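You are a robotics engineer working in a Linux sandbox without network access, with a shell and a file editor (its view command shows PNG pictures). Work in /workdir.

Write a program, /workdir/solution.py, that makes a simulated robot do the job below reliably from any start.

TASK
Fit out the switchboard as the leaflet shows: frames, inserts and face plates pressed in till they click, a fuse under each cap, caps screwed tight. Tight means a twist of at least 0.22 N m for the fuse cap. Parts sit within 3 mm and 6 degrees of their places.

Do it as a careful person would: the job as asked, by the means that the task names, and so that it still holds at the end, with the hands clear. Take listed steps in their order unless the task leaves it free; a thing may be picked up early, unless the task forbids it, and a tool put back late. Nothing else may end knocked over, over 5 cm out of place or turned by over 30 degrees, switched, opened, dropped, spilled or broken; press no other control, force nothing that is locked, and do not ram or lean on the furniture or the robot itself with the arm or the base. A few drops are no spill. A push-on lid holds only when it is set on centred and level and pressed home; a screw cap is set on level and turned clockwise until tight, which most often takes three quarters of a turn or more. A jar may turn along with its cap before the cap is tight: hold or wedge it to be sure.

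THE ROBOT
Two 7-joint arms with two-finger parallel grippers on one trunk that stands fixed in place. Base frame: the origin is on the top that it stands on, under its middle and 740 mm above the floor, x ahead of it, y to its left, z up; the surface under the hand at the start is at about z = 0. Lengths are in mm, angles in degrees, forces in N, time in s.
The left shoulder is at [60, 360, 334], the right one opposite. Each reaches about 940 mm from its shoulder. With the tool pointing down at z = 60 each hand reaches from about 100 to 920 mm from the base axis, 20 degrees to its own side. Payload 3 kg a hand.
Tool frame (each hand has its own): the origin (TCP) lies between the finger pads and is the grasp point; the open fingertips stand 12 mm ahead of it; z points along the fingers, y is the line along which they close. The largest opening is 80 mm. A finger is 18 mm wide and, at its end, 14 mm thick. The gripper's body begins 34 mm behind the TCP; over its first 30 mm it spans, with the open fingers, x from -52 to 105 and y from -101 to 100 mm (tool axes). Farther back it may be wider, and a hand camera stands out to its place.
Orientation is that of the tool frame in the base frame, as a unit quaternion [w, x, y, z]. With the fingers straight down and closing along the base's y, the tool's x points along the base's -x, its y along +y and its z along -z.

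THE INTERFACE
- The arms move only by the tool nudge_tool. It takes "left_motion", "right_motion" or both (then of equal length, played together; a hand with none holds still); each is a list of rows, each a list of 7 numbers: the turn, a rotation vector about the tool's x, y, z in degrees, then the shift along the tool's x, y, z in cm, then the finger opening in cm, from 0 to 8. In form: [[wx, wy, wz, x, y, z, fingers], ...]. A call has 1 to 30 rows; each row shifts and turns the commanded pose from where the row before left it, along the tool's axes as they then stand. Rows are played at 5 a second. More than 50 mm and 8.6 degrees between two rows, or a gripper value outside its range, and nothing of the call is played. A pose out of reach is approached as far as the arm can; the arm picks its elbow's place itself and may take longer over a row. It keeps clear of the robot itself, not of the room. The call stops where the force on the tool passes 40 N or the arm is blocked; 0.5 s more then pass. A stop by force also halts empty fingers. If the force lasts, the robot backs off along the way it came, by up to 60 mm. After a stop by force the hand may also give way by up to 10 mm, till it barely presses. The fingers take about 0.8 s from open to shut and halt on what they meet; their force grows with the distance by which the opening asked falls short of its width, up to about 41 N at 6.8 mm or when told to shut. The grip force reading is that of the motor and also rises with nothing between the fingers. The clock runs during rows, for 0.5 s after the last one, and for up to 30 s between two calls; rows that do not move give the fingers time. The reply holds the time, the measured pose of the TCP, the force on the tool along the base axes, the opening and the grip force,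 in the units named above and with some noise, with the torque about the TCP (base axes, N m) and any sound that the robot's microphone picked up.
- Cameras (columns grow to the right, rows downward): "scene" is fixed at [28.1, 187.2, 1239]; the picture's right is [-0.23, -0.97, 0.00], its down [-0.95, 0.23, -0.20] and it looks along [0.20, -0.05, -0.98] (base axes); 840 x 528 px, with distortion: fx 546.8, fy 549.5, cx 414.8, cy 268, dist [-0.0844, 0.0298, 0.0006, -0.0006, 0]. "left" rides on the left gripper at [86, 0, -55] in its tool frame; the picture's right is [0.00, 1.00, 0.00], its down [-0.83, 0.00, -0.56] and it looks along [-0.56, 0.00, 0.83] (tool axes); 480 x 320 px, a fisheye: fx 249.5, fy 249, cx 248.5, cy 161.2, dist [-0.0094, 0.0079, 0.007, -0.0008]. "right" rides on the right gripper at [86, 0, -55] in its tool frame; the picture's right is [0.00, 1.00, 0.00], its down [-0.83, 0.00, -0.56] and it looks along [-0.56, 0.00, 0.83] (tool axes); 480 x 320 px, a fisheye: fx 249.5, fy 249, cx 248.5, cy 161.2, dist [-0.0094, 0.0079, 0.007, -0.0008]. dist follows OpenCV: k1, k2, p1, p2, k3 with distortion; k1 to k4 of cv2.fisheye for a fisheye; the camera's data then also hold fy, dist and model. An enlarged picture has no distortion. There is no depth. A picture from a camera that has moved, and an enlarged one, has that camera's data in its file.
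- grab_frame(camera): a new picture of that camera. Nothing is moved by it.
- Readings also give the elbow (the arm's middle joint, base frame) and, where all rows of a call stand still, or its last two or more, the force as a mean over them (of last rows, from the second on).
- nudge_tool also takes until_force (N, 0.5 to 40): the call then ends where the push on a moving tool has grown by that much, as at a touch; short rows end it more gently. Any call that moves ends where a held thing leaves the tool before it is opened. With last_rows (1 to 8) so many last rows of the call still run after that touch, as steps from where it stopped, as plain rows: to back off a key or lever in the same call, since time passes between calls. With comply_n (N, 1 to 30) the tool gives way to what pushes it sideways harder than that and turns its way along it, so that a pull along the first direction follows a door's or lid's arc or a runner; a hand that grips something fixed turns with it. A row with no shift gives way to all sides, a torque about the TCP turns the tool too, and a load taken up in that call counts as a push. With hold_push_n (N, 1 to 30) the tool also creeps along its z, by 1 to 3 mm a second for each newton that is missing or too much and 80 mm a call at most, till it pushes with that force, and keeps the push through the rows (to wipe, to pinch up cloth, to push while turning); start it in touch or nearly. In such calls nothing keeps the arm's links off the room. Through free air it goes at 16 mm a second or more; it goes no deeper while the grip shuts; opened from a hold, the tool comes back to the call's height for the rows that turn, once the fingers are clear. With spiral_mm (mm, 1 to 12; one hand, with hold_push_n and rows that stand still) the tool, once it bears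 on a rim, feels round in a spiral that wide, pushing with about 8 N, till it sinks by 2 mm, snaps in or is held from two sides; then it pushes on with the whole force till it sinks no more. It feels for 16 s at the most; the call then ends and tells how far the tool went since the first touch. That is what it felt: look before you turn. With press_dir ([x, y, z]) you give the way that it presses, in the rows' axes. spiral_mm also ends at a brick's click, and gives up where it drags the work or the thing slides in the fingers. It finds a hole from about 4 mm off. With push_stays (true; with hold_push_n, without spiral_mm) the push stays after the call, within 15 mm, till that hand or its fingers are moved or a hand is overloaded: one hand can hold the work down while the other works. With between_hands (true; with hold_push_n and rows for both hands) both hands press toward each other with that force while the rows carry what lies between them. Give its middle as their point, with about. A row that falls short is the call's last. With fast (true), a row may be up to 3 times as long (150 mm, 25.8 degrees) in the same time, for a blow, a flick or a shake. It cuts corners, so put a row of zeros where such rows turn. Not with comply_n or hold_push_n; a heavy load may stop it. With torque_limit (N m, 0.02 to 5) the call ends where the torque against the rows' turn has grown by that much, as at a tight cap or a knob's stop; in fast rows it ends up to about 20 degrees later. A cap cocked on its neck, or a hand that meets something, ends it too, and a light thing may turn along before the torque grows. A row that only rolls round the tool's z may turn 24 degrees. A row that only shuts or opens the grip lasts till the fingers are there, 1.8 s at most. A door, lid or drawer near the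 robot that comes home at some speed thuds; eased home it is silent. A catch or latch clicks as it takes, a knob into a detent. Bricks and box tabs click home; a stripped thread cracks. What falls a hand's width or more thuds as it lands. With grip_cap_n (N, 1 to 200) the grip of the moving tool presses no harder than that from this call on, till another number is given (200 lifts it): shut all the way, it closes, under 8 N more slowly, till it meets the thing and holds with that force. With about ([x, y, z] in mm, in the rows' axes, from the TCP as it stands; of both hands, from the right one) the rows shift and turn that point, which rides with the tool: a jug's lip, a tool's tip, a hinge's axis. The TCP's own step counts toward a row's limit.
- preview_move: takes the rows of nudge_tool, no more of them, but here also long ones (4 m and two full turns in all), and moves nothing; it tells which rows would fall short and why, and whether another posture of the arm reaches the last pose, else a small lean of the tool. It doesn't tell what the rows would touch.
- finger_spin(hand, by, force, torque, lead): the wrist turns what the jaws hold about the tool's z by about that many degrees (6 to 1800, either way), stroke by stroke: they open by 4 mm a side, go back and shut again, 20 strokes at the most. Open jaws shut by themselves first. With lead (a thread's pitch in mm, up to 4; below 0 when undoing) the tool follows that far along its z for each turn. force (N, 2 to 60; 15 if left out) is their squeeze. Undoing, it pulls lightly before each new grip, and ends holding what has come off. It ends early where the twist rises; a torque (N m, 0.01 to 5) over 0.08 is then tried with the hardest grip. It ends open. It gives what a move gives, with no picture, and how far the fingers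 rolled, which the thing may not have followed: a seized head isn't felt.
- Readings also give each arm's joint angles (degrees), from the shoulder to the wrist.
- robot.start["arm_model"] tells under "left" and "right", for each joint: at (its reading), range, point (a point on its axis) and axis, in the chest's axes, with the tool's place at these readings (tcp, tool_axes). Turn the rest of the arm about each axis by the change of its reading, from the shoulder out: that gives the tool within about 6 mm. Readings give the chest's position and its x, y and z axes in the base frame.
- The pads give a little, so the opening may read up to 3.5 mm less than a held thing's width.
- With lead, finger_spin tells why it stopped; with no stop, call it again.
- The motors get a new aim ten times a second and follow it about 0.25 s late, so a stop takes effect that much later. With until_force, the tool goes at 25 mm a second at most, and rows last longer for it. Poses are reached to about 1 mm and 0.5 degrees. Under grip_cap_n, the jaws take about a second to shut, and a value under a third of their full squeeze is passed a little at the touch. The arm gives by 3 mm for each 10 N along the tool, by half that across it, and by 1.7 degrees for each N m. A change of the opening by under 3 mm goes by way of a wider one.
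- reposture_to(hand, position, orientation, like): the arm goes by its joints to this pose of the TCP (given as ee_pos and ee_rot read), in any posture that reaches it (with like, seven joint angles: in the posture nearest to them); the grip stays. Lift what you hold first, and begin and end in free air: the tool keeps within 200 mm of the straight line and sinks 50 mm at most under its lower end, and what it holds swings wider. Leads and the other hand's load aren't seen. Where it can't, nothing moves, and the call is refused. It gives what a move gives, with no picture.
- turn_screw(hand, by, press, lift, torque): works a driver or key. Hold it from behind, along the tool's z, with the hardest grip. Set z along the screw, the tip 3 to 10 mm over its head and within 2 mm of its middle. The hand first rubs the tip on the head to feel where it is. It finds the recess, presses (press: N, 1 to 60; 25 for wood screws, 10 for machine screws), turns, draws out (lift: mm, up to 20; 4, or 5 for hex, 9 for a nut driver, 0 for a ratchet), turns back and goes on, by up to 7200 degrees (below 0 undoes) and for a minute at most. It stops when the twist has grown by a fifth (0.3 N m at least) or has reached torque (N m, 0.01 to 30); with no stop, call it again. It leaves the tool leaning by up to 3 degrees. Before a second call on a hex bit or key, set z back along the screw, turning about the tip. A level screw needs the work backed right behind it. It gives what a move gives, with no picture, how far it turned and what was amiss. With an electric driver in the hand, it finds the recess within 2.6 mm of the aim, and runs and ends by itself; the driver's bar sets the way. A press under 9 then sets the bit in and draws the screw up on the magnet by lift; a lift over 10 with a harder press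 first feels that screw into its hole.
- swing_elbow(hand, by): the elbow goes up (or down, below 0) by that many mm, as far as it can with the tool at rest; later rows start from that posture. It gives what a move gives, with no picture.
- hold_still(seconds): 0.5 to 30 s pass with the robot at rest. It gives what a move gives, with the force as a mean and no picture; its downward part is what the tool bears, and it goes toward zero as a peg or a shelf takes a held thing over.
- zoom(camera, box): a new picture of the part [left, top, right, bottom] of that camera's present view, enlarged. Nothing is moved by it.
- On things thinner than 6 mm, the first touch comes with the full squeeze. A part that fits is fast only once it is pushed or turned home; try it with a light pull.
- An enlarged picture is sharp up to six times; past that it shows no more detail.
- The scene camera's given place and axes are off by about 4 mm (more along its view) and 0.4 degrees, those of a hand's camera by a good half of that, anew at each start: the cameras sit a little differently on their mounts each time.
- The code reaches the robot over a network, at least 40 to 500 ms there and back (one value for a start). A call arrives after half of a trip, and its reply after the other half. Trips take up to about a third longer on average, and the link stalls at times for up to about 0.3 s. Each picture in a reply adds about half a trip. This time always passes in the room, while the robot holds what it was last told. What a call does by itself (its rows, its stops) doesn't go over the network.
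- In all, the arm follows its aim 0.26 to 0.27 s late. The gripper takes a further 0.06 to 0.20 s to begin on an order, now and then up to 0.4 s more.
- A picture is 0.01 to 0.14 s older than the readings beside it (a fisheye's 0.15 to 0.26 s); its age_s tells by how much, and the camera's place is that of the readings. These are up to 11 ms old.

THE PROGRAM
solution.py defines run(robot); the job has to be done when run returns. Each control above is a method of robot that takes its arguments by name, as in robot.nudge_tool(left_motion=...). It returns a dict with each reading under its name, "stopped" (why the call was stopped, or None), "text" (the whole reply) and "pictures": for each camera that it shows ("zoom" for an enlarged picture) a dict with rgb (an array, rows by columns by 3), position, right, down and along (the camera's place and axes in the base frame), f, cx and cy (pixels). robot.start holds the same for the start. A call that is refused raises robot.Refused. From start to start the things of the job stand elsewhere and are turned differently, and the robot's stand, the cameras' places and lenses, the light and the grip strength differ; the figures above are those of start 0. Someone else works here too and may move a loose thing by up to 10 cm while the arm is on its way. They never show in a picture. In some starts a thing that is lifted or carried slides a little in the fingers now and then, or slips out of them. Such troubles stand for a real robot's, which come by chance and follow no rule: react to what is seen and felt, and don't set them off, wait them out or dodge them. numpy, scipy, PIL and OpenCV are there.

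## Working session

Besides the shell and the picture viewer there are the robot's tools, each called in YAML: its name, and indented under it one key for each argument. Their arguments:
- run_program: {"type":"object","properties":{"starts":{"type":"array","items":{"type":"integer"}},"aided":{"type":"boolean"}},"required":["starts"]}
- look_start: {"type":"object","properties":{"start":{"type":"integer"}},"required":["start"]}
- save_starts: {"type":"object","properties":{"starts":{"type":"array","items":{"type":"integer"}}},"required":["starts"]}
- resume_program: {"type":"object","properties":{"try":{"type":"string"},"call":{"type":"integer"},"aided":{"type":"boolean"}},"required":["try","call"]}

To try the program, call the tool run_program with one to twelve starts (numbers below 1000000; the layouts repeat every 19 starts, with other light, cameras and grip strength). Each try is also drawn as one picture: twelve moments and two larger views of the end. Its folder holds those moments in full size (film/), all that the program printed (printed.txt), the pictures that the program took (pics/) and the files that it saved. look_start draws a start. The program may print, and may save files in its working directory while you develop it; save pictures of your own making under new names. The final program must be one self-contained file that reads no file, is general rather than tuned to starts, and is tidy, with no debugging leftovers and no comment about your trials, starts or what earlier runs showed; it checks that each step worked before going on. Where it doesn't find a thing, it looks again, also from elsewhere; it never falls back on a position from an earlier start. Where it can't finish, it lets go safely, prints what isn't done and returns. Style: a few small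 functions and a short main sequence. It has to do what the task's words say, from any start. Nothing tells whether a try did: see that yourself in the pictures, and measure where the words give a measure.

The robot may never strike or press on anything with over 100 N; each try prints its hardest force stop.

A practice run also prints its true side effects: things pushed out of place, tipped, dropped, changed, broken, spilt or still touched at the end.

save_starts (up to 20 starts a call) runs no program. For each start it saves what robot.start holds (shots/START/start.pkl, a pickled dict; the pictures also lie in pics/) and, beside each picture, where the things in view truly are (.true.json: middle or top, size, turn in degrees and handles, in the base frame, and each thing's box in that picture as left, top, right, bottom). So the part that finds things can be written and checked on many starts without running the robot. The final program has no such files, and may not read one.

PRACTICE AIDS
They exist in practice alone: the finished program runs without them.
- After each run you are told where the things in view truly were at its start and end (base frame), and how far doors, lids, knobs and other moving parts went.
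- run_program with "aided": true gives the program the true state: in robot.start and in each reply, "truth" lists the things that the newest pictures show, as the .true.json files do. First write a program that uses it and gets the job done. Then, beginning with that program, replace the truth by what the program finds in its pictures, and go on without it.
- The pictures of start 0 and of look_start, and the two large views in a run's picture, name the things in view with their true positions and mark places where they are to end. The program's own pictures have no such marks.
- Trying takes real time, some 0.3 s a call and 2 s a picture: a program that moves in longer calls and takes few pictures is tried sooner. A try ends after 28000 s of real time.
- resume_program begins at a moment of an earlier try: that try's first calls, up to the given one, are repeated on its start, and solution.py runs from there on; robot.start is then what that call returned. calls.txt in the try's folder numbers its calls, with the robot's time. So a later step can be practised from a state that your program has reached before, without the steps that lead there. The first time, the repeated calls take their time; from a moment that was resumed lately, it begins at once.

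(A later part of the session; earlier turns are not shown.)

```bash
cd /workdir; cat dev/src/e_*.py dev/src/f_*.py
```

```text
# ---------------------------------------------------------------- keeping track of the room

def overlap(a, b):
    """Whether two things stand over the same bit of table."""
    sunk = lambda a, b: Thing(solids(b.shape), b.pose).distance(a.points * [1, 1, 0] + [0, 0, 5]).min()
    return np.linalg.norm(a.middle - b.middle) < 140 and min(sunk(a, b), sunk(b, a)) < -2


def colour_of(picture, part):
    face = bounds(part.shape)[-1] * {'frame': (.85, .5, .8), 'plate': (.8, .5, 1)}.get(part.kind, (.5, .7, 1))
    on_top = lambda xs, ys: picture.at(picture.colour, apply(part.pose, np.array(list(product(xs, ys, face[2:])))))
    strength, hue, light = np.median(on_top(face[0] * np.array([1, -1]), face[1] * np.array([1, .8, -.8, -1])), 0)
    if part.kind == 'fuse':
        light = picture.at(picture.colour, apply(part.pose, np.outer((10, 26, 36), (0, 0, 1))))[:, 2].max()
    holes = on_top([0], np.r_[-12:-6, 7:13])[:, 2].mean()
    groove = on_top([0], (-5, -4, 4, 5))[:, 2].mean() - on_top([0], np.arange(-1.6, 1.7, .2))[:, 2].min()
    around = np.vstack([ring(*part.middle[:2], np.hypot(*face[:2]) + away) for away in (25, 35, 45)])
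    around = around[picture.at(picture.table, around) > .8]
    wood = np.median(picture.at(picture.colour, around)[:, 2]) if len(around) > 5 else -np.inf
    close = np.linalg.norm(picture.pose[:3, 3] - part.middle) < picture.focal / 2.5
    return Colour(strength, hue, light - wood, light - holes, groove if close else None)


def spot(picture, x, y, reach):
    """All that has the footprint of a part within reach of a point of the table."""
    for rest in RESTS:
        face = rest.footprint[0]
        bare = 1 - picture.red if rest.kind == 'stand' else np.maximum(picture.table, picture.blue)
        step = int(np.clip(min(face.length, face.width) / 8, 2, 4))
        ticks = np.arange(-reach - face.length, reach + face.length, step)
        plan = np.maximum(*(picture.plan(bare, x + ticks, y + ticks, z) for z in (face.bottom, face.top)))
        yaws = (0,) if face.length == 2 * face.radius else range(0, 180, 10 if face.length > 60 else 15)
        for score, pose in match_footprint(rest.footprint, plan, x + ticks, y + ticks, yaws):
            if abs(pose[:2, 3] - [x, y]).max() < reach:
                yield Part(SHAPES[rest.kind], pose @ rest.pose, rest.kind, score)


def slack(part, shift, turn):
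    """The pivot and the span for measuring a part that rests on the table."""
    return move(*part.middle), (shift, shift, 0, 0, 0, 0 if part.round and part.upright else turn)


def confirm(picture, part, screens):
    """Check a footprint against the picture's edges and take its colour; False if it is hidden or no part."""
    rays = np.linspace(part.corners, picture.pose[:3, 3], 150)
    if (not picture.holds(part.corners).all() or picture.fingers.distance(rays).min() < 0
            or any(screen.distance(rays.mean(1)).min() < 2 for screen in screens)):
        return False
    sight = Sight(picture, part)
    part.pose = search(sight, part.pose, *slack(part, 4, 9), 1.)
    part.score *= sight.support(part.pose[None], .5)[0]
    part.colour = colour_of(picture, part)
    return part.score > .35 and (part.kind != 'fuse' or part.colour.light > -.3)


class Room:
    """All that stands on and round the table. Hands travel above the level floor.

    trail lists the places where parts were last had or seen, mishaps the tool poses of grasps that failed.
    missing has, by name, the last part that was no longer to be seen where it had stood.
    stray is a part that may lie any way up, views show the board without it, clicked tells whether it was heard to click.
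    """

    def __init__(self):
        self.fixed = [Thing(MAST), *(Thing(ARM_FOOT, MIRROR[side] @ move(*FOOT)) for side in MIRROR)]
        self.loose, self.fitted, self.board, self.table, self.floor = [], [], None, None, LEAFLET[-1].top
        self.trail, self.mishaps, self.missing = [], [], {}
        self.stray, self.views, self.clicked = None, [], False

    def __iter__(self):
        return iter(self.fixed + self.fitted + self.loose)

    def find_table(self, pictures):
        """Find the table's corners; walls may stand behind its far edge and beside its left one."""
        x, y = np.arange(-100, 1100, 5.), np.arange(-1200, 1200, 5.)
        top = np.max([p.plan(p.table, x, y, 0) for p in pictures], 0) > .5
        rows, columns = np.nonzero(cv2.morphologyEx(top.astype(np.uint8), cv2.MORPH_OPEN, np.ones((11, 11))))
        if len(rows) < top.size / 8:
            raise Trouble('the table is not to be seen')
        self.table = np.array([[x[0], y[columns.min()]], [x[rows.max()], y[columns.max()]]])
        far, left = self.table[1] + 20
        self.fixed += [Thing(WALL, move(far)), Thing(WALL, move(0, left, rz=90))]

    def find_furniture(self, pictures):
        """Find the board and the leaflet; False if the pictures do not show both."""
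        x, y = (np.arange(low, high, 4.) for low, high in self.table.T)
        blue = np.max([p.plan(p.blue, x, y, 12) for p in pictures], 0)
        bare = np.max([p.plan(p.table, x, y, 3) for p in pictures], 0)
        base = (BOARD[0], *(p._replace(hole=1) for p in solids(BOARD) if p.bottom == 12))
        boards = match_footprint(base, 1 - blue, x, y, range(0, 360, 3), .3, 12)
        leaflets = match_footprint(LEAFLET[:1], bare, x, y, range(-44, 45, 2), .3, 20)
        if boards and leaflets:
            board = Thing(BOARD, boards[0][1])
            picture = max(pictures, key=lambda p: len(Sight(p, board).points))
            board.pose = measure(picture, board, (), board.pose, (12, 16, 0, 0, 0, 2))[0]
            self.board, self.floor = board, SHAPES['cap'][-1].top
            self.fixed += [board, Thing(tuple(p._replace(length=p.length + 12, width=p.width + 12) for p in LEAFLET), leaflets[0][1])]
        return self.board is not None

    def has_place_for(self, part):
        foot = part.middle * [1, 1, 0]
        return (((foot[:2] > self.table[0]) & (foot[:2] < self.table[1])).all()
                and min(thing.distance(foot) for thing in self.fixed) > 2)

    def forget(self, *parts):
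        self.missing.update((part.name, part) for part in parts if part in self.loose)
        self.loose = [part for part in self.loose if part not in parts]

    def update(self, picture, x, y, reach):
        """Note the loose parts that a picture shows round a point, forget those that are gone, and return the former."""
        self.forget(*(p for p in self.loose if picture.at(picture.table, p.points).mean() > .9 and p.kind != 'stand'))
        seen = []
        for part in filter(self.has_place_for, spot(picture, x, y, reach)):
            if confirm(picture, part, [p for p in seen if part.kind == 'fuse' != p.kind and p.score > .45]):
                seen.append(part)
        rank = lambda part: part.score + bounds(part.shape)[-1, 1] / 100 + .1 * (not part.upright)
        for part in sorted(seen, key=rank, reverse=True):
            rivals = [p for p in self.loose if overlap(p, part)]
            for twin in (p for p in rivals if p.kind == part.kind and np.linalg.norm(p.middle - part.middle) < 8):
                twin.colour = part.colour = twin.colour.merge(part.colour)
                part.failures = twin.failures
            if all(rank(part) > rank(p) - .2 * (p.kind == part.kind and p not in seen) for p in rivals):
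                self.loose = [p for p in self.loose if p not in rivals] + [part]
        return [part for part in seen if part in self.loose]

    def bears(self, thing):
        """Whether a thing neither floats in the air nor is sunk into the table."""
        return self.gap(thing) < 8 and thing.points[:, 2].min() > -5

    def gap(self, thing):
        """Least distance between a thing and all in the room."""
        points = thing.points
        parts = [part for part in self.fitted + self.loose if cdist(part.pose[None, :3, 3], points).min() < 100]
        return min(points[:, 2].min() + 1, *(other.distance(points, 20.).min() for other in self.fixed + parts),
                   *(thing.distance(part.points, 20.).min() for part in parts))


# ---------------------------------------------------------------- finding a part that lies any way up

def climb(merit, poses, shape, steps, tries):
    """Better each of some poses of a shape by random moves of these sizes; returns them and their merits."""
    middle, each = move(*bounds(shape).mean(0)), np.arange(len(poses))
    scale = np.repeat([1, 80 / np.linalg.norm(np.ptp(bounds(shape), axis=0))], 3)
    for step in steps:
        moves = random.normal(0, step * scale, (tries, len(poses), 6)) * (np.arange(tries) > 0)[:, None, None]
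        trials = poses @ middle @ move(*moves.reshape(-1, 6).T).reshape(tries, -1, 4, 4) @ inv(middle)
        merits = merit(trials.reshape(-1, 4, 4)).reshape(tries, -1)
        poses = trials[merits.argmax(0), each]
    return poses, merits.max(0)


def evidence(room, picture, earlier, points):
    """A picture's vote for (1) or against (-1) something new at each point, and its weight; given an earlier one or none."""
    bareness = lambda picture: picture.at(np.maximum(picture.table, picture.blue), points)
    new, weight, bare = 1, 1 - picture.at(picture.cover(room), points), bareness(picture)
    if earlier and (shown := earlier.shows(points) & picture.shows(points)).any():
        low, high = (earlier.at(f(earlier.shade, np.ones((3, 3))), points) for f in (cv2.erode, cv2.dilate))
        now = picture.at(picture.shade, points)
        now *= np.median((low + high)[shown] / (2 * now[shown] + 1e-3), 0)
        change = (np.linalg.norm(now - now.clip(low, high), axis=-1) / 12 - .6).clip(-.4, 1)
        new, weight, bare = np.where(shown, [change, np.ones_like(weight), bare * bareness(earlier)], np.broadcast_arrays(new, weight, bare))
    return np.array([new * weight * (1 - bare) - bare, np.maximum(weight, bare)]) * picture.shows(points)


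def rough_poses(room, shape, pairs, x, y, reach):
    """Poses, the best first, in which a shape rests on the room and just fills the space where something new shows."""
    corner, step = np.array([x - reach, y - reach, -6]), 3. if reach > 90 else 2.
    grid = corner + np.moveaxis(np.mgrid[:2 * reach:step, :2 * reach:step, :120:step], 0, -1)
    lookup = lambda volume, points, order=1: map_coordinates(volume, np.moveaxis(points - corner, -1, 0) / step, order=order, mode='nearest')
    clear = np.min([grid[..., 2], *(thing.distance(grid, 6.) for thing in room)], 0)
    votes = 0
    for picture, earlier in pairs:
        way = unit(picture.pose[:3, 3] - grid)
        unhidden = np.all([lookup(clear, grid + k * way, 0) > -1 for k in np.geomspace(1, 60, 14)], 0)
        votes = votes + gaussian_filter(evidence(room, picture, earlier, grid) * unhidden, (0, .5, .5, .5))
    new = (votes[0] / (votes[1] + 1)).clip(0)
    odds = (new - .25).clip(0) ** 2 * ((grid[..., :2] > room.table[0] + 30) & (grid[..., :2] < room.table[1] - 30)).all(-1)
    if odds.sum() < .1:
        return []
    box = bounds(shape)[[0, -1]]
    points = random.uniform(box[0] - 9, box[1] + 9, (9000, 3))
    body = np.vstack([points[depth(shape, points) < 0][:60], random.permutation(cloud(shape))[:60]])
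    shell = points[abs(depth(solids(shape), points) - 7) < 2][:50]

    def merit(poses):
        points = apply(poses, body)
        vote, weight = (lookup(volume, points).mean(1) for volume in votes)
        gap = lookup(clear, points).min(1)
        return (vote / (weight + 1) - lookup(new, apply(poses, shell)).mean(1)
                - np.maximum(-gap, gap - 3).clip(0) / 20 - abs(points[..., 2].mean(1)) / 600)

    size = np.ptp(box, axis=0).max()
    lean = random.choice([0, 0, 90 if size < 60 else 0, 180], 400)
    starts = grid.reshape(-1, 3)[random.choice(odds.size, 400, p=odds.ravel() / odds.sum())]
    poses = move(*starts.T, rz=random.uniform(0, 360, 400)) @ move(rx=lean) @ move(rz=random.choice([0, 90], 400))
    poses, merits = climb(merit, poses @ move(*-box.mean(0)), shape, np.geomspace(size / 6, .6, 40), 6)
    return [poses[k] for k in np.argsort(-merits) if merits[k] > .12]


def fit_edges(room, shape, pose, pictures):
    """The pose near a given one that best lays a shape's edges on those of several pictures, and their support."""
    for blur in (1.2, .5):
        sights = [Sight(picture, Thing(shape, pose), [room.board, *room.fitted]) for picture in pictures]
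        sights = [sight for sight in sights if len(sight.points) > 10]
        if len(sights) < 2:
            return pose, 0.
        merit = lambda poses: np.mean([sight.support(poses, blur) for sight in sights], 0)
        (pose,), (support,) = climb(merit, pose[None], shape, blur * np.geomspace(1.5, .4, 6), 80)
    return pose, support


def locate(room, shape, pairs, x, y, reach):
    """The pose of a shape within reach of a point, from pairs of a picture and an earlier one or none; or None."""
    middle, pictures, found = move(*bounds(shape).mean(0)), [picture for picture, _ in pairs], [(None, .52)]
    rolls = middle @ move(rx=[0, 0, 90, 180, 270, 0, 0, 0], ry=[0, 0, 0, 0, 0, 90, 180, 270]) @ inv(middle)
    alike = lambda a, b: abs(depth(shape, apply(inv(a) @ b, cloud(shape)))).max() < 3 and a[:3, 2] @ b[:3, 2] > 0
    best = lambda fits: max(fits, key=lambda fit: fit[1])
    for _ in range(3):
        poses = []
        for pose in rough_poses(room, shape, pairs, x, y, reach) if best(found)[1] < .67 else ():
            if len(poses) < 12 and not any(alike(other, pose) for other in poses):
                poses.append(pose)
        if not poses:
            break
        pose, _ = best(fit_edges(room, shape, pose, pictures) for pose in poses)
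        found += [fit_edges(room, shape, pose @ roll, pictures) for roll in rolls]
    return best(found)[0]

# ---------------------------------------------------------------- moving an arm

TRAVEL_GAP = 14
CAP_TORQUE = .3


class Arm:
    """One arm with its gripper and camera. While it works, the other one is parked."""

    def __init__(self, robot, side, room):
        self.robot, self.side, self.room, self.other = robot, side, room, None
        self.opening, self.load, self.camera_fix, self.wood = 80., None, move(), None
        self.way, self.dead_ends = [], [np.full(7, np.inf)]
        self.read(robot.start)
        self.aim = self.tool

    def read(self, reply):
        w, x, y, z = reply[self.side + '_ee_rot']
        self.tool = move(*reply[self.side + '_ee_pos'], *Rotation.from_quat([x, y, z, w]).as_rotvec(degrees=True))
        self.joints = np.array(reply[self.side + '_joint angles'])
        self.width, self.force = reply[self.side + '_grip_width'], reply[self.side + '_contact_force']
        self.room.clicked |= any('heard' in line and 'snap' in line for line in reply['text'].splitlines())
        return reply

    @property
    def parked(self):
        return abs(self.joints - PARKED).max() < 15

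    def neighbour(self):
        """The other arm's hand and balls, as they will stand when this arm moves."""
        tool, balls = forward(self.other.side, PARKED if self.parked else self.other.joints)
        return Thing(hand(80), tool), balls

    def hand_gap(self, tools):
        """Least distance of the hand and its load from all else, at each of these tool poses."""
        points = cloud(hand(round(self.width)))
        points = apply(tools, points if self.load is None else np.vstack([points, self.load.points]))
        other_hand, other_balls = self.neighbour()
        gaps = [thing.distance(points) for thing in (*self.room, other_hand)]
        gaps.append((cdist(points.reshape(-1, 3), other_balls) - BALLS[:, 4] - 3).min(1).reshape(gaps[0].shape))
        return np.min([*gaps, 10 + (points[..., 2] - self.room.floor) / 3], (0, -1))

    def link_gap(self, q):
        """Least distance of the links from the room, the other arm and their own hand, for each posture."""
        tools, balls = forward(self.side, q)
        other_hand, other_balls = self.neighbour()
        radii, apart = BALLS[:, 4], lambda a, b: np.linalg.norm(a[..., None, :] - b[..., None, :, :], axis=-1)
        gaps = [thing.distance(balls, 100.) for thing in (*self.room.fixed, other_hand)]
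        room = np.min([*gaps, balls[..., 2] - 36, (apart(balls, other_balls) - radii - 3).min(-1)], 0) - radii
        wrist = apart(balls[:, 13:], balls[:, :7]) - radii[13:, None] - radii[:7]
        gripper = depth(hand(80), apply(inv(tools), balls[:, :13])) - radii[:13]
        aloof = depth(hand(80), apply(inv(tools), COLUMNS)) - 97
        return np.min([room[:, 4:].min(1), wrist.min((1, 2)), gripper.min(1), aloof.min(1)], 0)

    def reach(self, first, *later):
        """The easiest clear posture for a tool pose from which the later ones are reached too, as (cost, posture)."""
        q = postures(self.side, first)
        q = q[cdist(q, self.dead_ends).min(1) > 30]
        if len(q) and (first[0, 3] > 55 or abs(first[1, 3]) > abs(FOOT[1])):
            gap = self.link_gap(q)
            cost = strain(q) + (30 - gap).clip(0) * .3 + np.linalg.norm(q - self.joints, axis=1) / (50 if self.load else 150)
            for k in [k for k in np.argsort(cost) if gap[k] > 4][:24:4]:
                chain = [nearest(self.side, tool, q[k]) for tool in later]
                if all(c is not None and self.link_gap(c[None])[0] > 4 for c in chain):
                    return cost[k] + sum(strain(c) - strain(q[k]) for c in chain) / 2 + 2 * self.parked, q[k]
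        return np.inf, None

    def travel_gap(self, q):
        return np.minimum(self.link_gap(q), self.hand_gap(forward(self.side, q)[0]))

    def waypoints(self, goal, count):
        """Postures to go by: near the straight line to the goal, its ends swung round, the last way, and some at random."""
        line = np.linspace(self.joints, goal, 5)
        tools = forward(self.side, line)[0]
        tools[:, :3, 3] = np.linspace(*tools[[0, -1], :3, 3], 5)
        near = [nearest(self.side, move(x, 0, z) @ tool, q)
                for tool, q in zip(tools, line) for x, z in product((0, -70, -150, 70), (0, 50, 120, 200))]
        astray = line[random.choice([0, 0, 1, 2, 3, 4, 4], count)] + random.normal(0, random.uniform(3, 35, (count, 1)), (count, 7))
        swung = [np.r_[q1, q[1:]] for q in line[[0, -1]] for q1 in (*line[:, 0], 0, q[0] - 25, q[0] + 25)]
        return [*(q for q in near if q is not None), *self.way, PARKED, *np.clip([*swung, *astray], LOW + 6, HIGH - 6)]

    def route(self, goal, count):
        """Postures that lead to the goal by straight, clear moves of the joints, low if there is a load; or None."""
        nodes = np.array([self.joints, goal, *self.waypoints(goal, count)])
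        need = self.travel_gap(nodes)
        keep = (need > TRAVEL_GAP) | (np.arange(len(nodes)) < 2)
        nodes, need = nodes[keep], need[keep].clip(None, TRAVEL_GAP + 3) - 3
        height = forward(self.side, nodes)[0][:, 2, 3] * (self.load is not None)
        apart, tested = cdist(nodes, nodes), set()
        cost = apart + 30 + abs(height[:, None] - height) / 2
        for _ in range(150 + 2 * count):
            length, before = shortest_path(cost, indices=1, return_predecessors=True)
            if np.isinf(length[0]):
                return None
            path = [0]
            while path[-1] != 1:
                path.append(before[path[-1]])
            legs = [leg for leg in zip(path, path[1:]) if leg not in tested]
            if not legs:
                return list(nodes[path])
            a, b = max(legs, key=lambda leg: leg[1] == 1)
            tested.add((a, b))
            if (hit := self.first_hit(nodes[[a, b]], need[[a, b]])) is not None:
                away = cdist(nodes, [hit])
                cost *= 1 + .5 * np.exp((apart - away - away.T) / 5)
                cost[a, b] = cost[b, a] = 0

    def first_hit(self, ends, gaps):
        """A posture between two ends that is less clear than the gaps asked for there, or None."""
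        steps = int(np.ptp(ends, axis=0).max() / 2.5) + 4
        line, least = np.linspace(*ends, steps), np.linspace(*gaps, steps)
        for k in range(4):
            spare = self.travel_gap(line[k::4]) - least[k::4]
            if spare.min() < 0:
                return line[k::4][spare.argmin()]

    def travel(self, goal):
        """Go to a posture by a clear way."""
        if self.parked:
            self.other.park()
        way = self.route(goal, 30) or self.route(goal, 150)
        if way is None:
            self.dead_ends.append(goal)
            raise Trouble(f'no clear way for the {self.side} arm')
        self.way = way
        for a, b in zip(way, way[1:]):
            self.swing(a, b)

    def swing(self, a, b):
        """Move the joints straight from one posture to another, in halves if the leg is long or refused."""
        span = abs(b - a).max()
        if span < 15:
            self.go(forward(self.side, b)[0], b)
        elif span > 80 or not self.reposture(forward(self.side, b)[0], b):
            self.swing(a, (a + b) / 2)
            self.swing((a + b) / 2, b)

    def park(self):
        if not self.parked:
            self.travel(PARKED)

    def reposture(self, tool, like):
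        """Go to a tool pose by the joints; False if the robot refuses."""
        x, y, z, w = Rotation.from_matrix(tool[:3, :3]).as_quat().tolist()
        try:
            stopped = self.read(self.robot.reposture_to(
                hand=self.side, position=tool[:3, 3].tolist(), orientation=[w, x, y, z], like=like.tolist()))['stopped']
        except self.robot.Refused:
            return False
        self.aim = self.tool if stopped else tool
        self.check_load(stopped)
        if stopped:
            raise Trouble(f'the {self.side} arm was stopped: {stopped}')
        return True

    def go(self, tool, like=None):
        """Go to a tool pose nearby: by the joints, which is more exact, or else by rows."""
        like = self.joints if like is None else like
        if not self.reposture(tool, like):
            if self.glide(tool, 8.) or np.linalg.norm(unmove(inv(self.tool) @ tool)) > 4:
                self.dead_ends.append(like)
                raise Trouble(f'the {self.side} arm fell short of a pose')

    def check_load(self, stopped):
        if self.load and (self.width < 6 or 'left the tool' in (stopped or '')):
            self.room.stray = self.let_go()
            raise Trouble(f'the {self.room.stray.name} slipped out of the fingers')

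    def let_go(self):
        part, self.load = self.load, None
        part.pose = self.tool @ part.pose
        self.room.trail.append(part.middle[:2])
        self.grip(self.width + 8)
        return part

    def follow(self, tools, **options):
        """Move through these tool poses, a row for each; True if the move was cut short."""
        tools = np.array([self.aim, *tools])
        rows = [[*row[3:], *row[:3] / 10, self.opening / 10] for row in map(unmove, inv(tools[:-1]) @ tools[1:])]
        reply = self.read(self.robot.nudge_tool(**{self.side + '_motion': np.array(rows).tolist()}, **options))
        as_told = not (reply['stopped'] or 'hold_push_n' in options or 'out of reach' in reply['text'])
        self.aim = tools[-1] if as_told else self.tool
        self.check_load(reply['stopped'])
        return bool(reply['stopped'])

    def glide(self, tool, step=20., **options):
        """Move straight to a tool pose by rows of at most step mm; True if the move was cut short."""
        change = unmove(inv(self.aim) @ tool)
        count = int(np.clip(np.ceil(max(np.linalg.norm(change[:3]) / step, np.linalg.norm(change[3:]) / 5)), 1, 30))
        return self.follow(self.aim @ move(*np.linspace(change / count, change, count).T), **options)

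    def rise(self, height, **options):
        """Move straight up, by the joints if rows fall short; True if something holds the hand back."""
        goal = move(z=height) @ self.aim
        stopped = self.glide(goal, **options)
        if not stopped and goal[2, 3] - self.tool[2, 3] > 5:
            self.go(goal, nearest(self.side, goal, self.joints))
        return stopped

    def unwind(self):
        """Roll the wrist to the middle of its range."""
        self.travel(np.r_[self.joints[:6], EASY[6]])

    def lower(self, level, force, step=1.):
        """Move down until the TCP is at this level or the hand meets this force; how far above the level it ends."""
        self.glide(move(z=level - self.aim[2, 3]) @ self.aim, step, until_force=force)
        return self.tool[2, 3] - level

    def feel(self, force):
        """Feel round for the way in."""
        self.follow([self.aim] * 5, hold_push_n=force, spiral_mm=3)

    def press(self, force):
        self.follow([self.aim] * 12, hold_push_n=force, comply_n=2)

    def spin(self, by):
        """Turn a cap on its thread; True if it got tight."""
        reply = self.read(self.robot.finger_spin(hand=self.side, by=by, force=20, torque=CAP_TORQUE, lead=np.sign(by) * 2.))
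        self.opening, self.aim = self.width, self.tool
        return 'rose to the torque' in (reply['stopped'] or '')

    def grip(self, opening):
        opening = float(np.clip(opening, 0, 80))
        if opening != self.opening:
            self.opening = opening
            self.follow([self.aim])

    def look(self, points):
        """An enlarged picture of the part of the hand camera's view that holds these points."""
        ray = apply(inv(self.tool @ CAMERA), points)
        pixels = 249 * np.arccos(unit(ray)[:, 2:]) * unit(ray[:, :2]) + [248, 161]
        box = np.r_[(pixels.min(0) - 6).clip(0, [440, 280]), (pixels.max(0) + 6).clip(40, [480, 320])]
        data = self.robot.zoom(camera=self.side, box=box.astype(int).tolist())['pictures']['zoom']
        return Picture(data, self.camera_fix, Thing(hand(round(self.width))[:4], self.tool), self.wood)
```

```bash
cd /workdir; cat dev/src/g_*.py dev/src/i_*.py
```

```text
# ---------------------------------------------------------------- looking round

FROM_ABOVE = ((0, 0), *product((14, 28), range(0, 360, 60)))


def viewpoints(x, y, height, stances):
    """Tool poses that aim the camera at a point of the table, leaning so far to such a side, as (cost, pose, rays)."""
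    for lean, side in stances:
        aside = move(x, y, rz=side) @ move(ry=lean) @ move(z=height, rz=-side)
        rays = np.linspace(np.vstack([ring(x, y, 30), ring(x, y, height / 3)]), aside[:3, 3], 20)
        for heading in range(0, 360, 60):
            tool = aside @ move(rz=heading) @ DOWN @ move(ry=22) @ move(*-CAMERA[:3, 3])
            yield abs(lean - stances[0][0]) / 4, tool, rays


def best_view(arms, x, y, height, stances):
    """The arm and the posture that see a point with the least effort and the least in the way; or None."""
    least, best = np.inf, None
    for arm, (cost, tool, rays) in product(arms, viewpoints(x, y, height, stances)):
        if cost + 2 < least and arm.hand_gap(tool) > TRAVEL_GAP + 3:
            effort, q = arm.reach(tool)
            if cost + effort < least:
                balls = np.vstack([forward(arm.side, q)[1][:13], arm.neighbour()[1][:13]])
                gaps = [thing.distance(rays) for thing in arm.room.fixed if thing is not arm.room.board]
                gaps.append(cdist(rays.reshape(-1, 3), balls).min(1).reshape(gaps[0].shape) - 66)
                cost += effort + 25 * (np.min(gaps, (0, 1)) < 0).mean()
                if cost < least:
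                    least, best = cost, (arm, q)
    return best


def look_from(arm, posture, points):
    arm.travel(posture)
    return arm.look(points)


def look_at(arms, points, height, stances):
    """A picture of some points on the table, the arm that took it and its posture; or None."""
    for _ in range(3):
        if view := best_view(arms, *points.mean(0)[:2], height, stances):
            with suppress(Trouble):
                return look_from(*view, points), *view


def look_down(arms, x, y, height, radius):
    """A picture of the table round a point, or None."""
    view = look_at(arms, ring(x, y, radius), height, FROM_ABOVE)
    return view and view[0]


def look_round(arms, points):
    """Looks at some points from three sides."""
    sides = (list(product((36, 24), (side, side - 20, side + 20))) for side in (0, 120, 240))
    return [view for stances in sides if (view := look_at(arms, points, 380, stances))]


def calibrate(arm, board):
    """Learn how the camera sits on the hand, and just where the board is, from looks at it from all sides."""
    sights, seen = [], []
    for heading, y in ((20, -60), (90, 40), (160, 60), (225, -20), (290, -60)):
        for x, z in ((0, 170), (60, 170), (60, 240), (120, 240), (120, 310)):
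            tool = board.pose @ move(x, y, z, rz=heading) @ DOWN
            q = arm.reach(tool)[1]
            if q is not None and arm.hand_gap(tool) > TRAVEL_GAP + 3:
                middle = board.pose @ move(0, y, 50)
                pose, support = measure(picture := look_from(arm, q, apply(middle, ring(0, 0, 110))), board, (), middle, (8, 8, 6, .5, .5, 1))
                if support > .45:
                    sights.append(Sight(picture, Thing(BOARD, pose)))
                    seen.append(pose)
                    break
    if len(seen) < 3:
        raise Trouble(f'the {arm.side} camera cannot make out the board')

    def misses(x):
        placed = board.pose @ move(x[6], x[7], rz=x[8])
        return np.concatenate([x / [4, 4, 4, .4, .4, .4, 9, 9, 1] * .2] + [
            (s.pixels(s.picture.said @ inv(move(*x[:6])) @ inv(s.picture.said) @ placed) - s.pixels(pose)).ravel()
            / s.scale / np.sqrt(len(s.points) / 4) for s, pose in zip(sights, seen)])

    x = least_squares(misses, np.zeros(9)).x
    arm.camera_fix, board.pose = move(*x[:6]), board.pose @ move(x[6], x[7], rz=x[8])


def survey(arms, room):
    """Find the table, the board, the leaflet and the loose parts."""
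    for arm in arms:
        with suppress(Trouble):
            arm.rise(100)
    for arm in arms:
        arm.park()
    overviews = [arm.look(ring(350, arm.tool[1, 3] * .6, 800)) for arm in arms]
    room.find_table(overviews)
    columns, views = np.linspace(*room.table[:, 1] + [200, -200], 4), []
    for arm, overview, (outer, inner) in zip(arms, overviews, (columns[:1:-1], columns[:2])):
        arm.wood = overview.wood
        for x, y in ((130, outer), (500, outer), (500, inner), (130, inner)):
            if picture := look_down([arm], x, y, 490, 260):
                views.append((arm, picture, x, y))
    for x, y in product((320, 650), np.linspace(columns[0], columns[-1], 3)):
        if room.find_furniture([view[1] for view in views]):
            break
        if picture := look_down(arms, x, y, 520, 300):
            views.append((arms[arms[0].parked], picture, x, y))
    else:
        raise Trouble('the board and the leaflet are not to be seen')
    for arm in arms[::-1]:
        calibrate(arm, room.board)
    for arm, picture, x, y in views:
        picture.fix = arm.camera_fix
        room.update(picture, x, y, 270)


def find(arms, room, name, cost):
    """A loose part of this name, freshly seen; of several, that of the least cost. None if there is none."""
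    places = [np.array(p) for p in product((0, 220, 440, 660), np.linspace(*room.table[:, 1] + [130, -130], 6))]
    for _ in range(len(places)):
        known = min((p for p in room.loose if p.name == name), key=cost, default=None)
        if known:
            (x, y), height = known.middle[:2], 350
            room.trail.append(known.middle[:2])
        else:
            places.sort(key=lambda place: -cdist([place], room.trail[-3:] or [FOOT[:2] * [1, -1]]).min())
            (x, y), height = places.pop(), 420
        picture = look_down(arms, x, y, height, height / 2)
        seen = room.update(picture, x, y, height / 2) if picture else []
        room.forget(known)
        seen = [p for p in seen if p.name == name and np.linalg.norm(p.middle[:2] - [x, y]) < 40]
        if seen:
            return min(seen, key=cost)
    print(f'no {name} stands upright on the table')
    room.stray = room.missing.pop(name, None)
    return room.stray and recover(arms, room)


def search_round(arms, room, part, place):
    """The pose of a stray part near a place on the table, or on the board if none is given; or None."""
    if place is None:
        views, (x, y), reach = room.views, room.board.middle[:2], 200
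        pairs = [(look_from(arm, posture, room.board.corners), earlier) for earlier, arm, posture in views]
    else:
        (x, y), reach = place, 160
        views = look_round(arms, ring(x, y, 190))
        pairs = [(picture, None) for picture, _, _ in views]
    size, tried = np.ptp(bounds(part.shape), axis=0).max() / 2 + 25, [np.full(3, np.inf)]
    for pose in rough_poses(room, part.shape, pairs, x, y, reach) if len(pairs) > 1 else ():
        middle = replace(part, pose=pose).middle
        if len(tried) < 3 and cdist([middle], tried).min() > size:
            tried.append(middle)
            around = np.vstack([ring(*middle[:2], size, middle[2] + z) for z in (-20, 20)])
            closer = [(look_from(*view[1:], around), pair[1]) for view, pair in zip(views[::-1], pairs[::-1])]
            pose = locate(room, part.shape, closer, *middle[:2], size)
            if pose is not None and room.bears(Thing(part.shape, pose)):
                return pose


def recover(arms, room):
    """The stray part, looked for ever farther from where it was lost; or None."""
    part = room.stray
    room.loose = [p for p in room.loose if p is not part]
    lost = part.middle[:2]
    places = [p for p in lost + 200 * np.array(list(product(range(-2, 3), repeat=2)))
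              if (p > room.table[0] - 60).all() and (p < room.table[1] + 60).all()]
    to_board = room.board.distance(np.r_[lost, 12][None], 999.)[0] - 30
    places = sorted([None, *places], key=lambda place: to_board if place is None else np.linalg.norm(place - lost))
    for place in places[:2 if part.kind == 'fuse' else None]:
        if (pose := search_round(arms, room, part, place)) is not None:
            part.pose = pose
            room.loose.append(part)
            return part
    room.stray = None


# ---------------------------------------------------------------- the job

# For each kind: the opening with which the finger tips press on it, and the height at which they do.
PRESS = {'frame': (12, 11), 'insert': (30, 25), 'plate': (52, 9), 'fuse': (0, 36), 'cap': (8, 30)}
INSERTS = (('socket', 'socket', 'socket'), ('switch', 'pilot lamp', 'switch'), ('blank', 'bell push', 'blank'))
# Each step names a part and the seats that it may go to. The plates look alike, but each clicks on one box only;
# the middle one comes last, as a wrong plate could not be taken out from between the others.
STEPS = (*((f'{colour} frame', [(0, y, 44)]) for colour, y in zip(('black', 'grey', 'green'), BOXES)),
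         *((name, [(x, y, 39)]) for names, y in zip(INSERTS, BOXES) for name, x in zip(names, SLOTS)),
         *(('plate', [(0, y, 52) for y in boxes]) for boxes in (BOXES[::2], BOXES[::2], BOXES[1:2])),
         *(('fuse', [(x, y, 24)]) for x, y in HOLDERS),
         *(('cap', [(x, y, 34)]) for x, y in HOLDERS))


def aim_at(arm, room, seat):
    """The seat as it is seen from above it, together with the load."""
    picture, held = study(arm, seat)
    things = [room.board, *(part for part in room.fitted if np.linalg.norm(part.middle - seat[:3, 3]) < 110)]
    sights = [Sight(picture, thing, [held, *things]) for thing in things]
    poses, sights = zip(*((thing.pose, sight) for thing, sight in zip(things, sights) if len(sight.points)))
    return settle(sights, poses, move(*seat[:3, 3]), (1.5, 1.5, .05, .05, .05, .3)) @ seat


def push_in(arm, seat, lowest):
    """Lower the load straight into its seat, feeling for the way if it meets a rim; True if it went in."""
    stuck, tool = STUCK[arm.load.kind], seat @ inv(arm.load.pose)
    approach(arm, move(z=max(stuck, lowest) + 2.5) @ tool)
    if lowest < stuck - 2:
        arm.go(move(z=stuck - 2) @ tool)
        if arm.force[2] > 3:
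            arm.feel(8)
    arm.lower(tool[2, 3] + lowest - 4, 8, 1.5)
    return arm.tool[2, 3] - tool[2, 3] < max(min(stuck - 2.5, 8), lowest + 1.5)


def hook_on(arm, seat, lowest):
    """Put a plate over the inserts: one end first, then drawn back against them, then level; True if it went down."""
    tilted = lambda y: seat @ move(3.5, y, 16, ry=3) @ move(z=-6.5) @ inv(arm.load.pose)
    approach(arm, tilted(0))
    arm.follow([tilted(y) for y in np.r_[[0] * 4, 2 * np.sin(np.linspace(0, 2 * np.pi, 19))]], hold_push_n=3)
    arm.glide(move(*-8 * seat[:3, 0]) @ arm.aim, .5, hold_push_n=3, until_force=6)
    window = arm.aim @ arm.load.pose @ move(z=6.5)
    arm.glide(window @ move(ry=-3) @ inv(window) @ arm.aim, hold_push_n=3)
    arm.press(8)
    x, _, z = (inv(seat) @ arm.tool @ arm.load.pose)[:3, 3]
    return z < lowest + 2 and (abs(x) < 2 or z < 2)


def put_in(arm, room, seat):
    """Lower the load into its seat as far as the fingers can follow; returns the seat as it was seen."""
    stuck = STUCK[arm.load.kind]
    _, posture, seat = plan_delivery(arm, arm.load, seat, turns(arm.load, 45))
    if posture is None:
        raise Misfit(f'the {arm.side} arm cannot bring the {arm.load.name} to its place')
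    arm.travel(posture)
    for _ in range(3):
        arm.go(move(z=stuck + 20) @ seat @ inv(arm.load.pose))
        seen = aim_at(arm, room, seat)
        lowest = landing(room, seen @ inv(arm.load.pose), arm.width + 4)
        if lowest > stuck + 3:
            break
        if (hook_on if arm.load.kind == 'plate' else push_in)(arm, seen, lowest) or room.clicked:
            if not (lowest or arm.load.round or room.clicked):
                arm.press(20)
                if not room.clicked:
                    arm.rise(HOVER)
                    raise Misfit(f'this {arm.load.name} does not click here')
            return seen
        arm.rise(stuck + 10)
    raise Trouble(f'the {arm.load.name} does not go in')


def squared_up(arm, part):
    """The fitting grip on a part that is nearest to the tool's pose."""
    tools = part.pose @ move(rz=turns(part, 1)) @ fitting_grip(part)
    return min(tools, key=lambda tool: np.linalg.norm(tool[:3, :3] - arm.tool[:3, :3]))


def touch(arm, part):
    """Bring the finger tips down on a part; returns how much higher it stands than it should."""
    (opening, top), stuck = PRESS[part.kind], STUCK[part.kind]
    tool = move(z=top + TIP - fitting_grip(part)[2, 3]) @ squared_up(arm, part)
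    arm.rise(tool[2, 3] + stuck + 4 - arm.tool[2, 3])
    arm.grip(opening)
    arm.go(move(z=stuck + 2) @ tool)
    return arm.lower(tool[2, 3] - 4, 6) - 4


def press_home(arm, part):
    """Press a part down until it clicks; True if it has."""
    if not arm.room.clicked and touch(arm, part) > 2 and not arm.room.clicked:
        arm.feel(5)
    if not arm.room.clicked:
        arm.press(20)
    return arm.room.clicked


def stands_in(arm, fuse):
    return abs(touch(arm, fuse)) < 2


def screw_tight(arm, cap):
    """Screw a cap down; True if it got tight and is all the way down. One that is tight too soon is undone."""
    tight = False
    for _ in range(6):
        height = touch(arm, cap)
        if tight and height < 1 or not -2 < height < 8:
            return -2 < height < 1
        arm.rise(5)
        arm.grip(44)
        arm.unwind()
        approach(arm, move(z=height) @ squared_up(arm, cap))
        tight = arm.spin(-1260 + 180 * height) if tight else arm.spin(180 * height + 150)
    return False


def fasten(arm, room, part, seat):
    """Make fast a part that lies in its seat."""
    room.stray = part
    if not {'fuse': stands_in, 'cap': screw_tight}.get(part.kind, press_home)(arm, part):
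        raise Trouble(f'the {part.name} does not hold')
    room.stray, part.pose = None, seat
    room.fitted.append(part)


def install(arm, room, seats):
    """Fit the load to the first of these seats that takes it."""
    for seat in seats:
        with suppress(Misfit):
            seen = put_in(arm, room, seat)
            part = arm.let_go()
            part.pose = seen
            return fasten(arm, room, part, seat)
    raise Trouble(f'this {arm.load.name} does not fit')


def finish_in_place(arms, room, part, seat):
    """Make fast a part that has come to lie in its seat by itself."""
    load = replace(part, pose=inv(fitting_grip(part)))
    (_, posture, part.pose), arm = min(((plan_delivery(arm, load, seat, turns(part, 45)), arm) for arm in arms), key=lambda p: p[0][0])
    if posture is None:
        raise Trouble(f'the {part.name} cannot be reached')
    arm.travel(posture)
    room.loose.remove(part)
    fasten(arm, room, part, seat)


def take_and_fit(arms, room, part, seats):
    """Take a part and fit it, or else only take it so that it can be set down better; True once it is fitted."""
    errand = plan_errand(arms, room, part, seats[0])
    grasp = plan_grasp(room, errand, grasps(part, errand.shallow))
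    seat = min(seats, key=lambda seat: np.linalg.norm(seat[:3, 3] - part.pose[:3, 3]))
    seated = part.pose[2, 2] > .98 and (abs(seat[:3, 3] - part.pose[:3, 3]) < (2.5, 2.5, 8)).all()
    if seated and (room.clicked or part.round or grasp.arm is None):
        finish_in_place(arms, room, part, seat)
        return True
    for twist in (15, -15, 30, -30, 45, -45):
        grasp = grasp if grasp.arm else plan_grasp(room, errand, grasps(part, errand.shallow, twist))
    if grasp.arm:
        pick(room, part, grasp)
    else:
        drag_out(arms, room, part)
    if grasp.ready:
        install(grasp.arm, room, seats)
    return grasp.ready


def do_step(arms, room, name, places):
    """Fetch a part and fit it to one of these places on the board, beginning anew where that goes wrong."""
    seats = [room.board.pose @ move(*place) for place in places]
    seats = [seat for seat in seats if not any(np.allclose(seat, part.pose) for part in room.fitted)]
    cost = lambda part: np.linalg.norm(part.middle - seats[0][:3, 3]) + 2000 * (max(.5 - part.score, 0) + part.failures)
    room.views = []
    for _ in range(20):
        part = None
        try:
            free_hands(arms, room, seats[0])
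            room.views = room.views or look_round(arms, room.board.corners)
            part = room.stray and recover(arms, room) or find(arms, room, name, cost)
            if part is None:
                break
            if take_and_fit(arms, room, part, seats):
                return
        except Trouble as why:
            print(f'{why}; trying again')
            if part:
                part.failures += 1
    raise Trouble(f'the {name} could not be fitted')


def free_hands(arms, room, seat):
    """Lift the hands off the work and put down what they hold."""
    for arm in arms:
        if arm.hand_gap(arm.tool) < 8 or room.stray and not arm.parked:
            arm.rise(HOVER)
        if arm.load:
            set_down(arm, room, seat)


def run(robot):
    room, steps = Room(), list(STEPS)
    left, right = arms = Arm(robot, 'left', room), Arm(robot, 'right', room)
    left.other, right.other = right, left
    try:
        survey(arms, room)
        while steps:
            do_step(arms, room, *steps[0])
            steps.pop(0)
    except Trouble as why:
        print(f'Stopped: {why}. Not fitted: {", ".join(name for name, _ in steps)}.')
    with suppress(Trouble):
        free_hands(arms, room, room.board and room.board.pose)
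        for arm in arms:
            arm.park()
```

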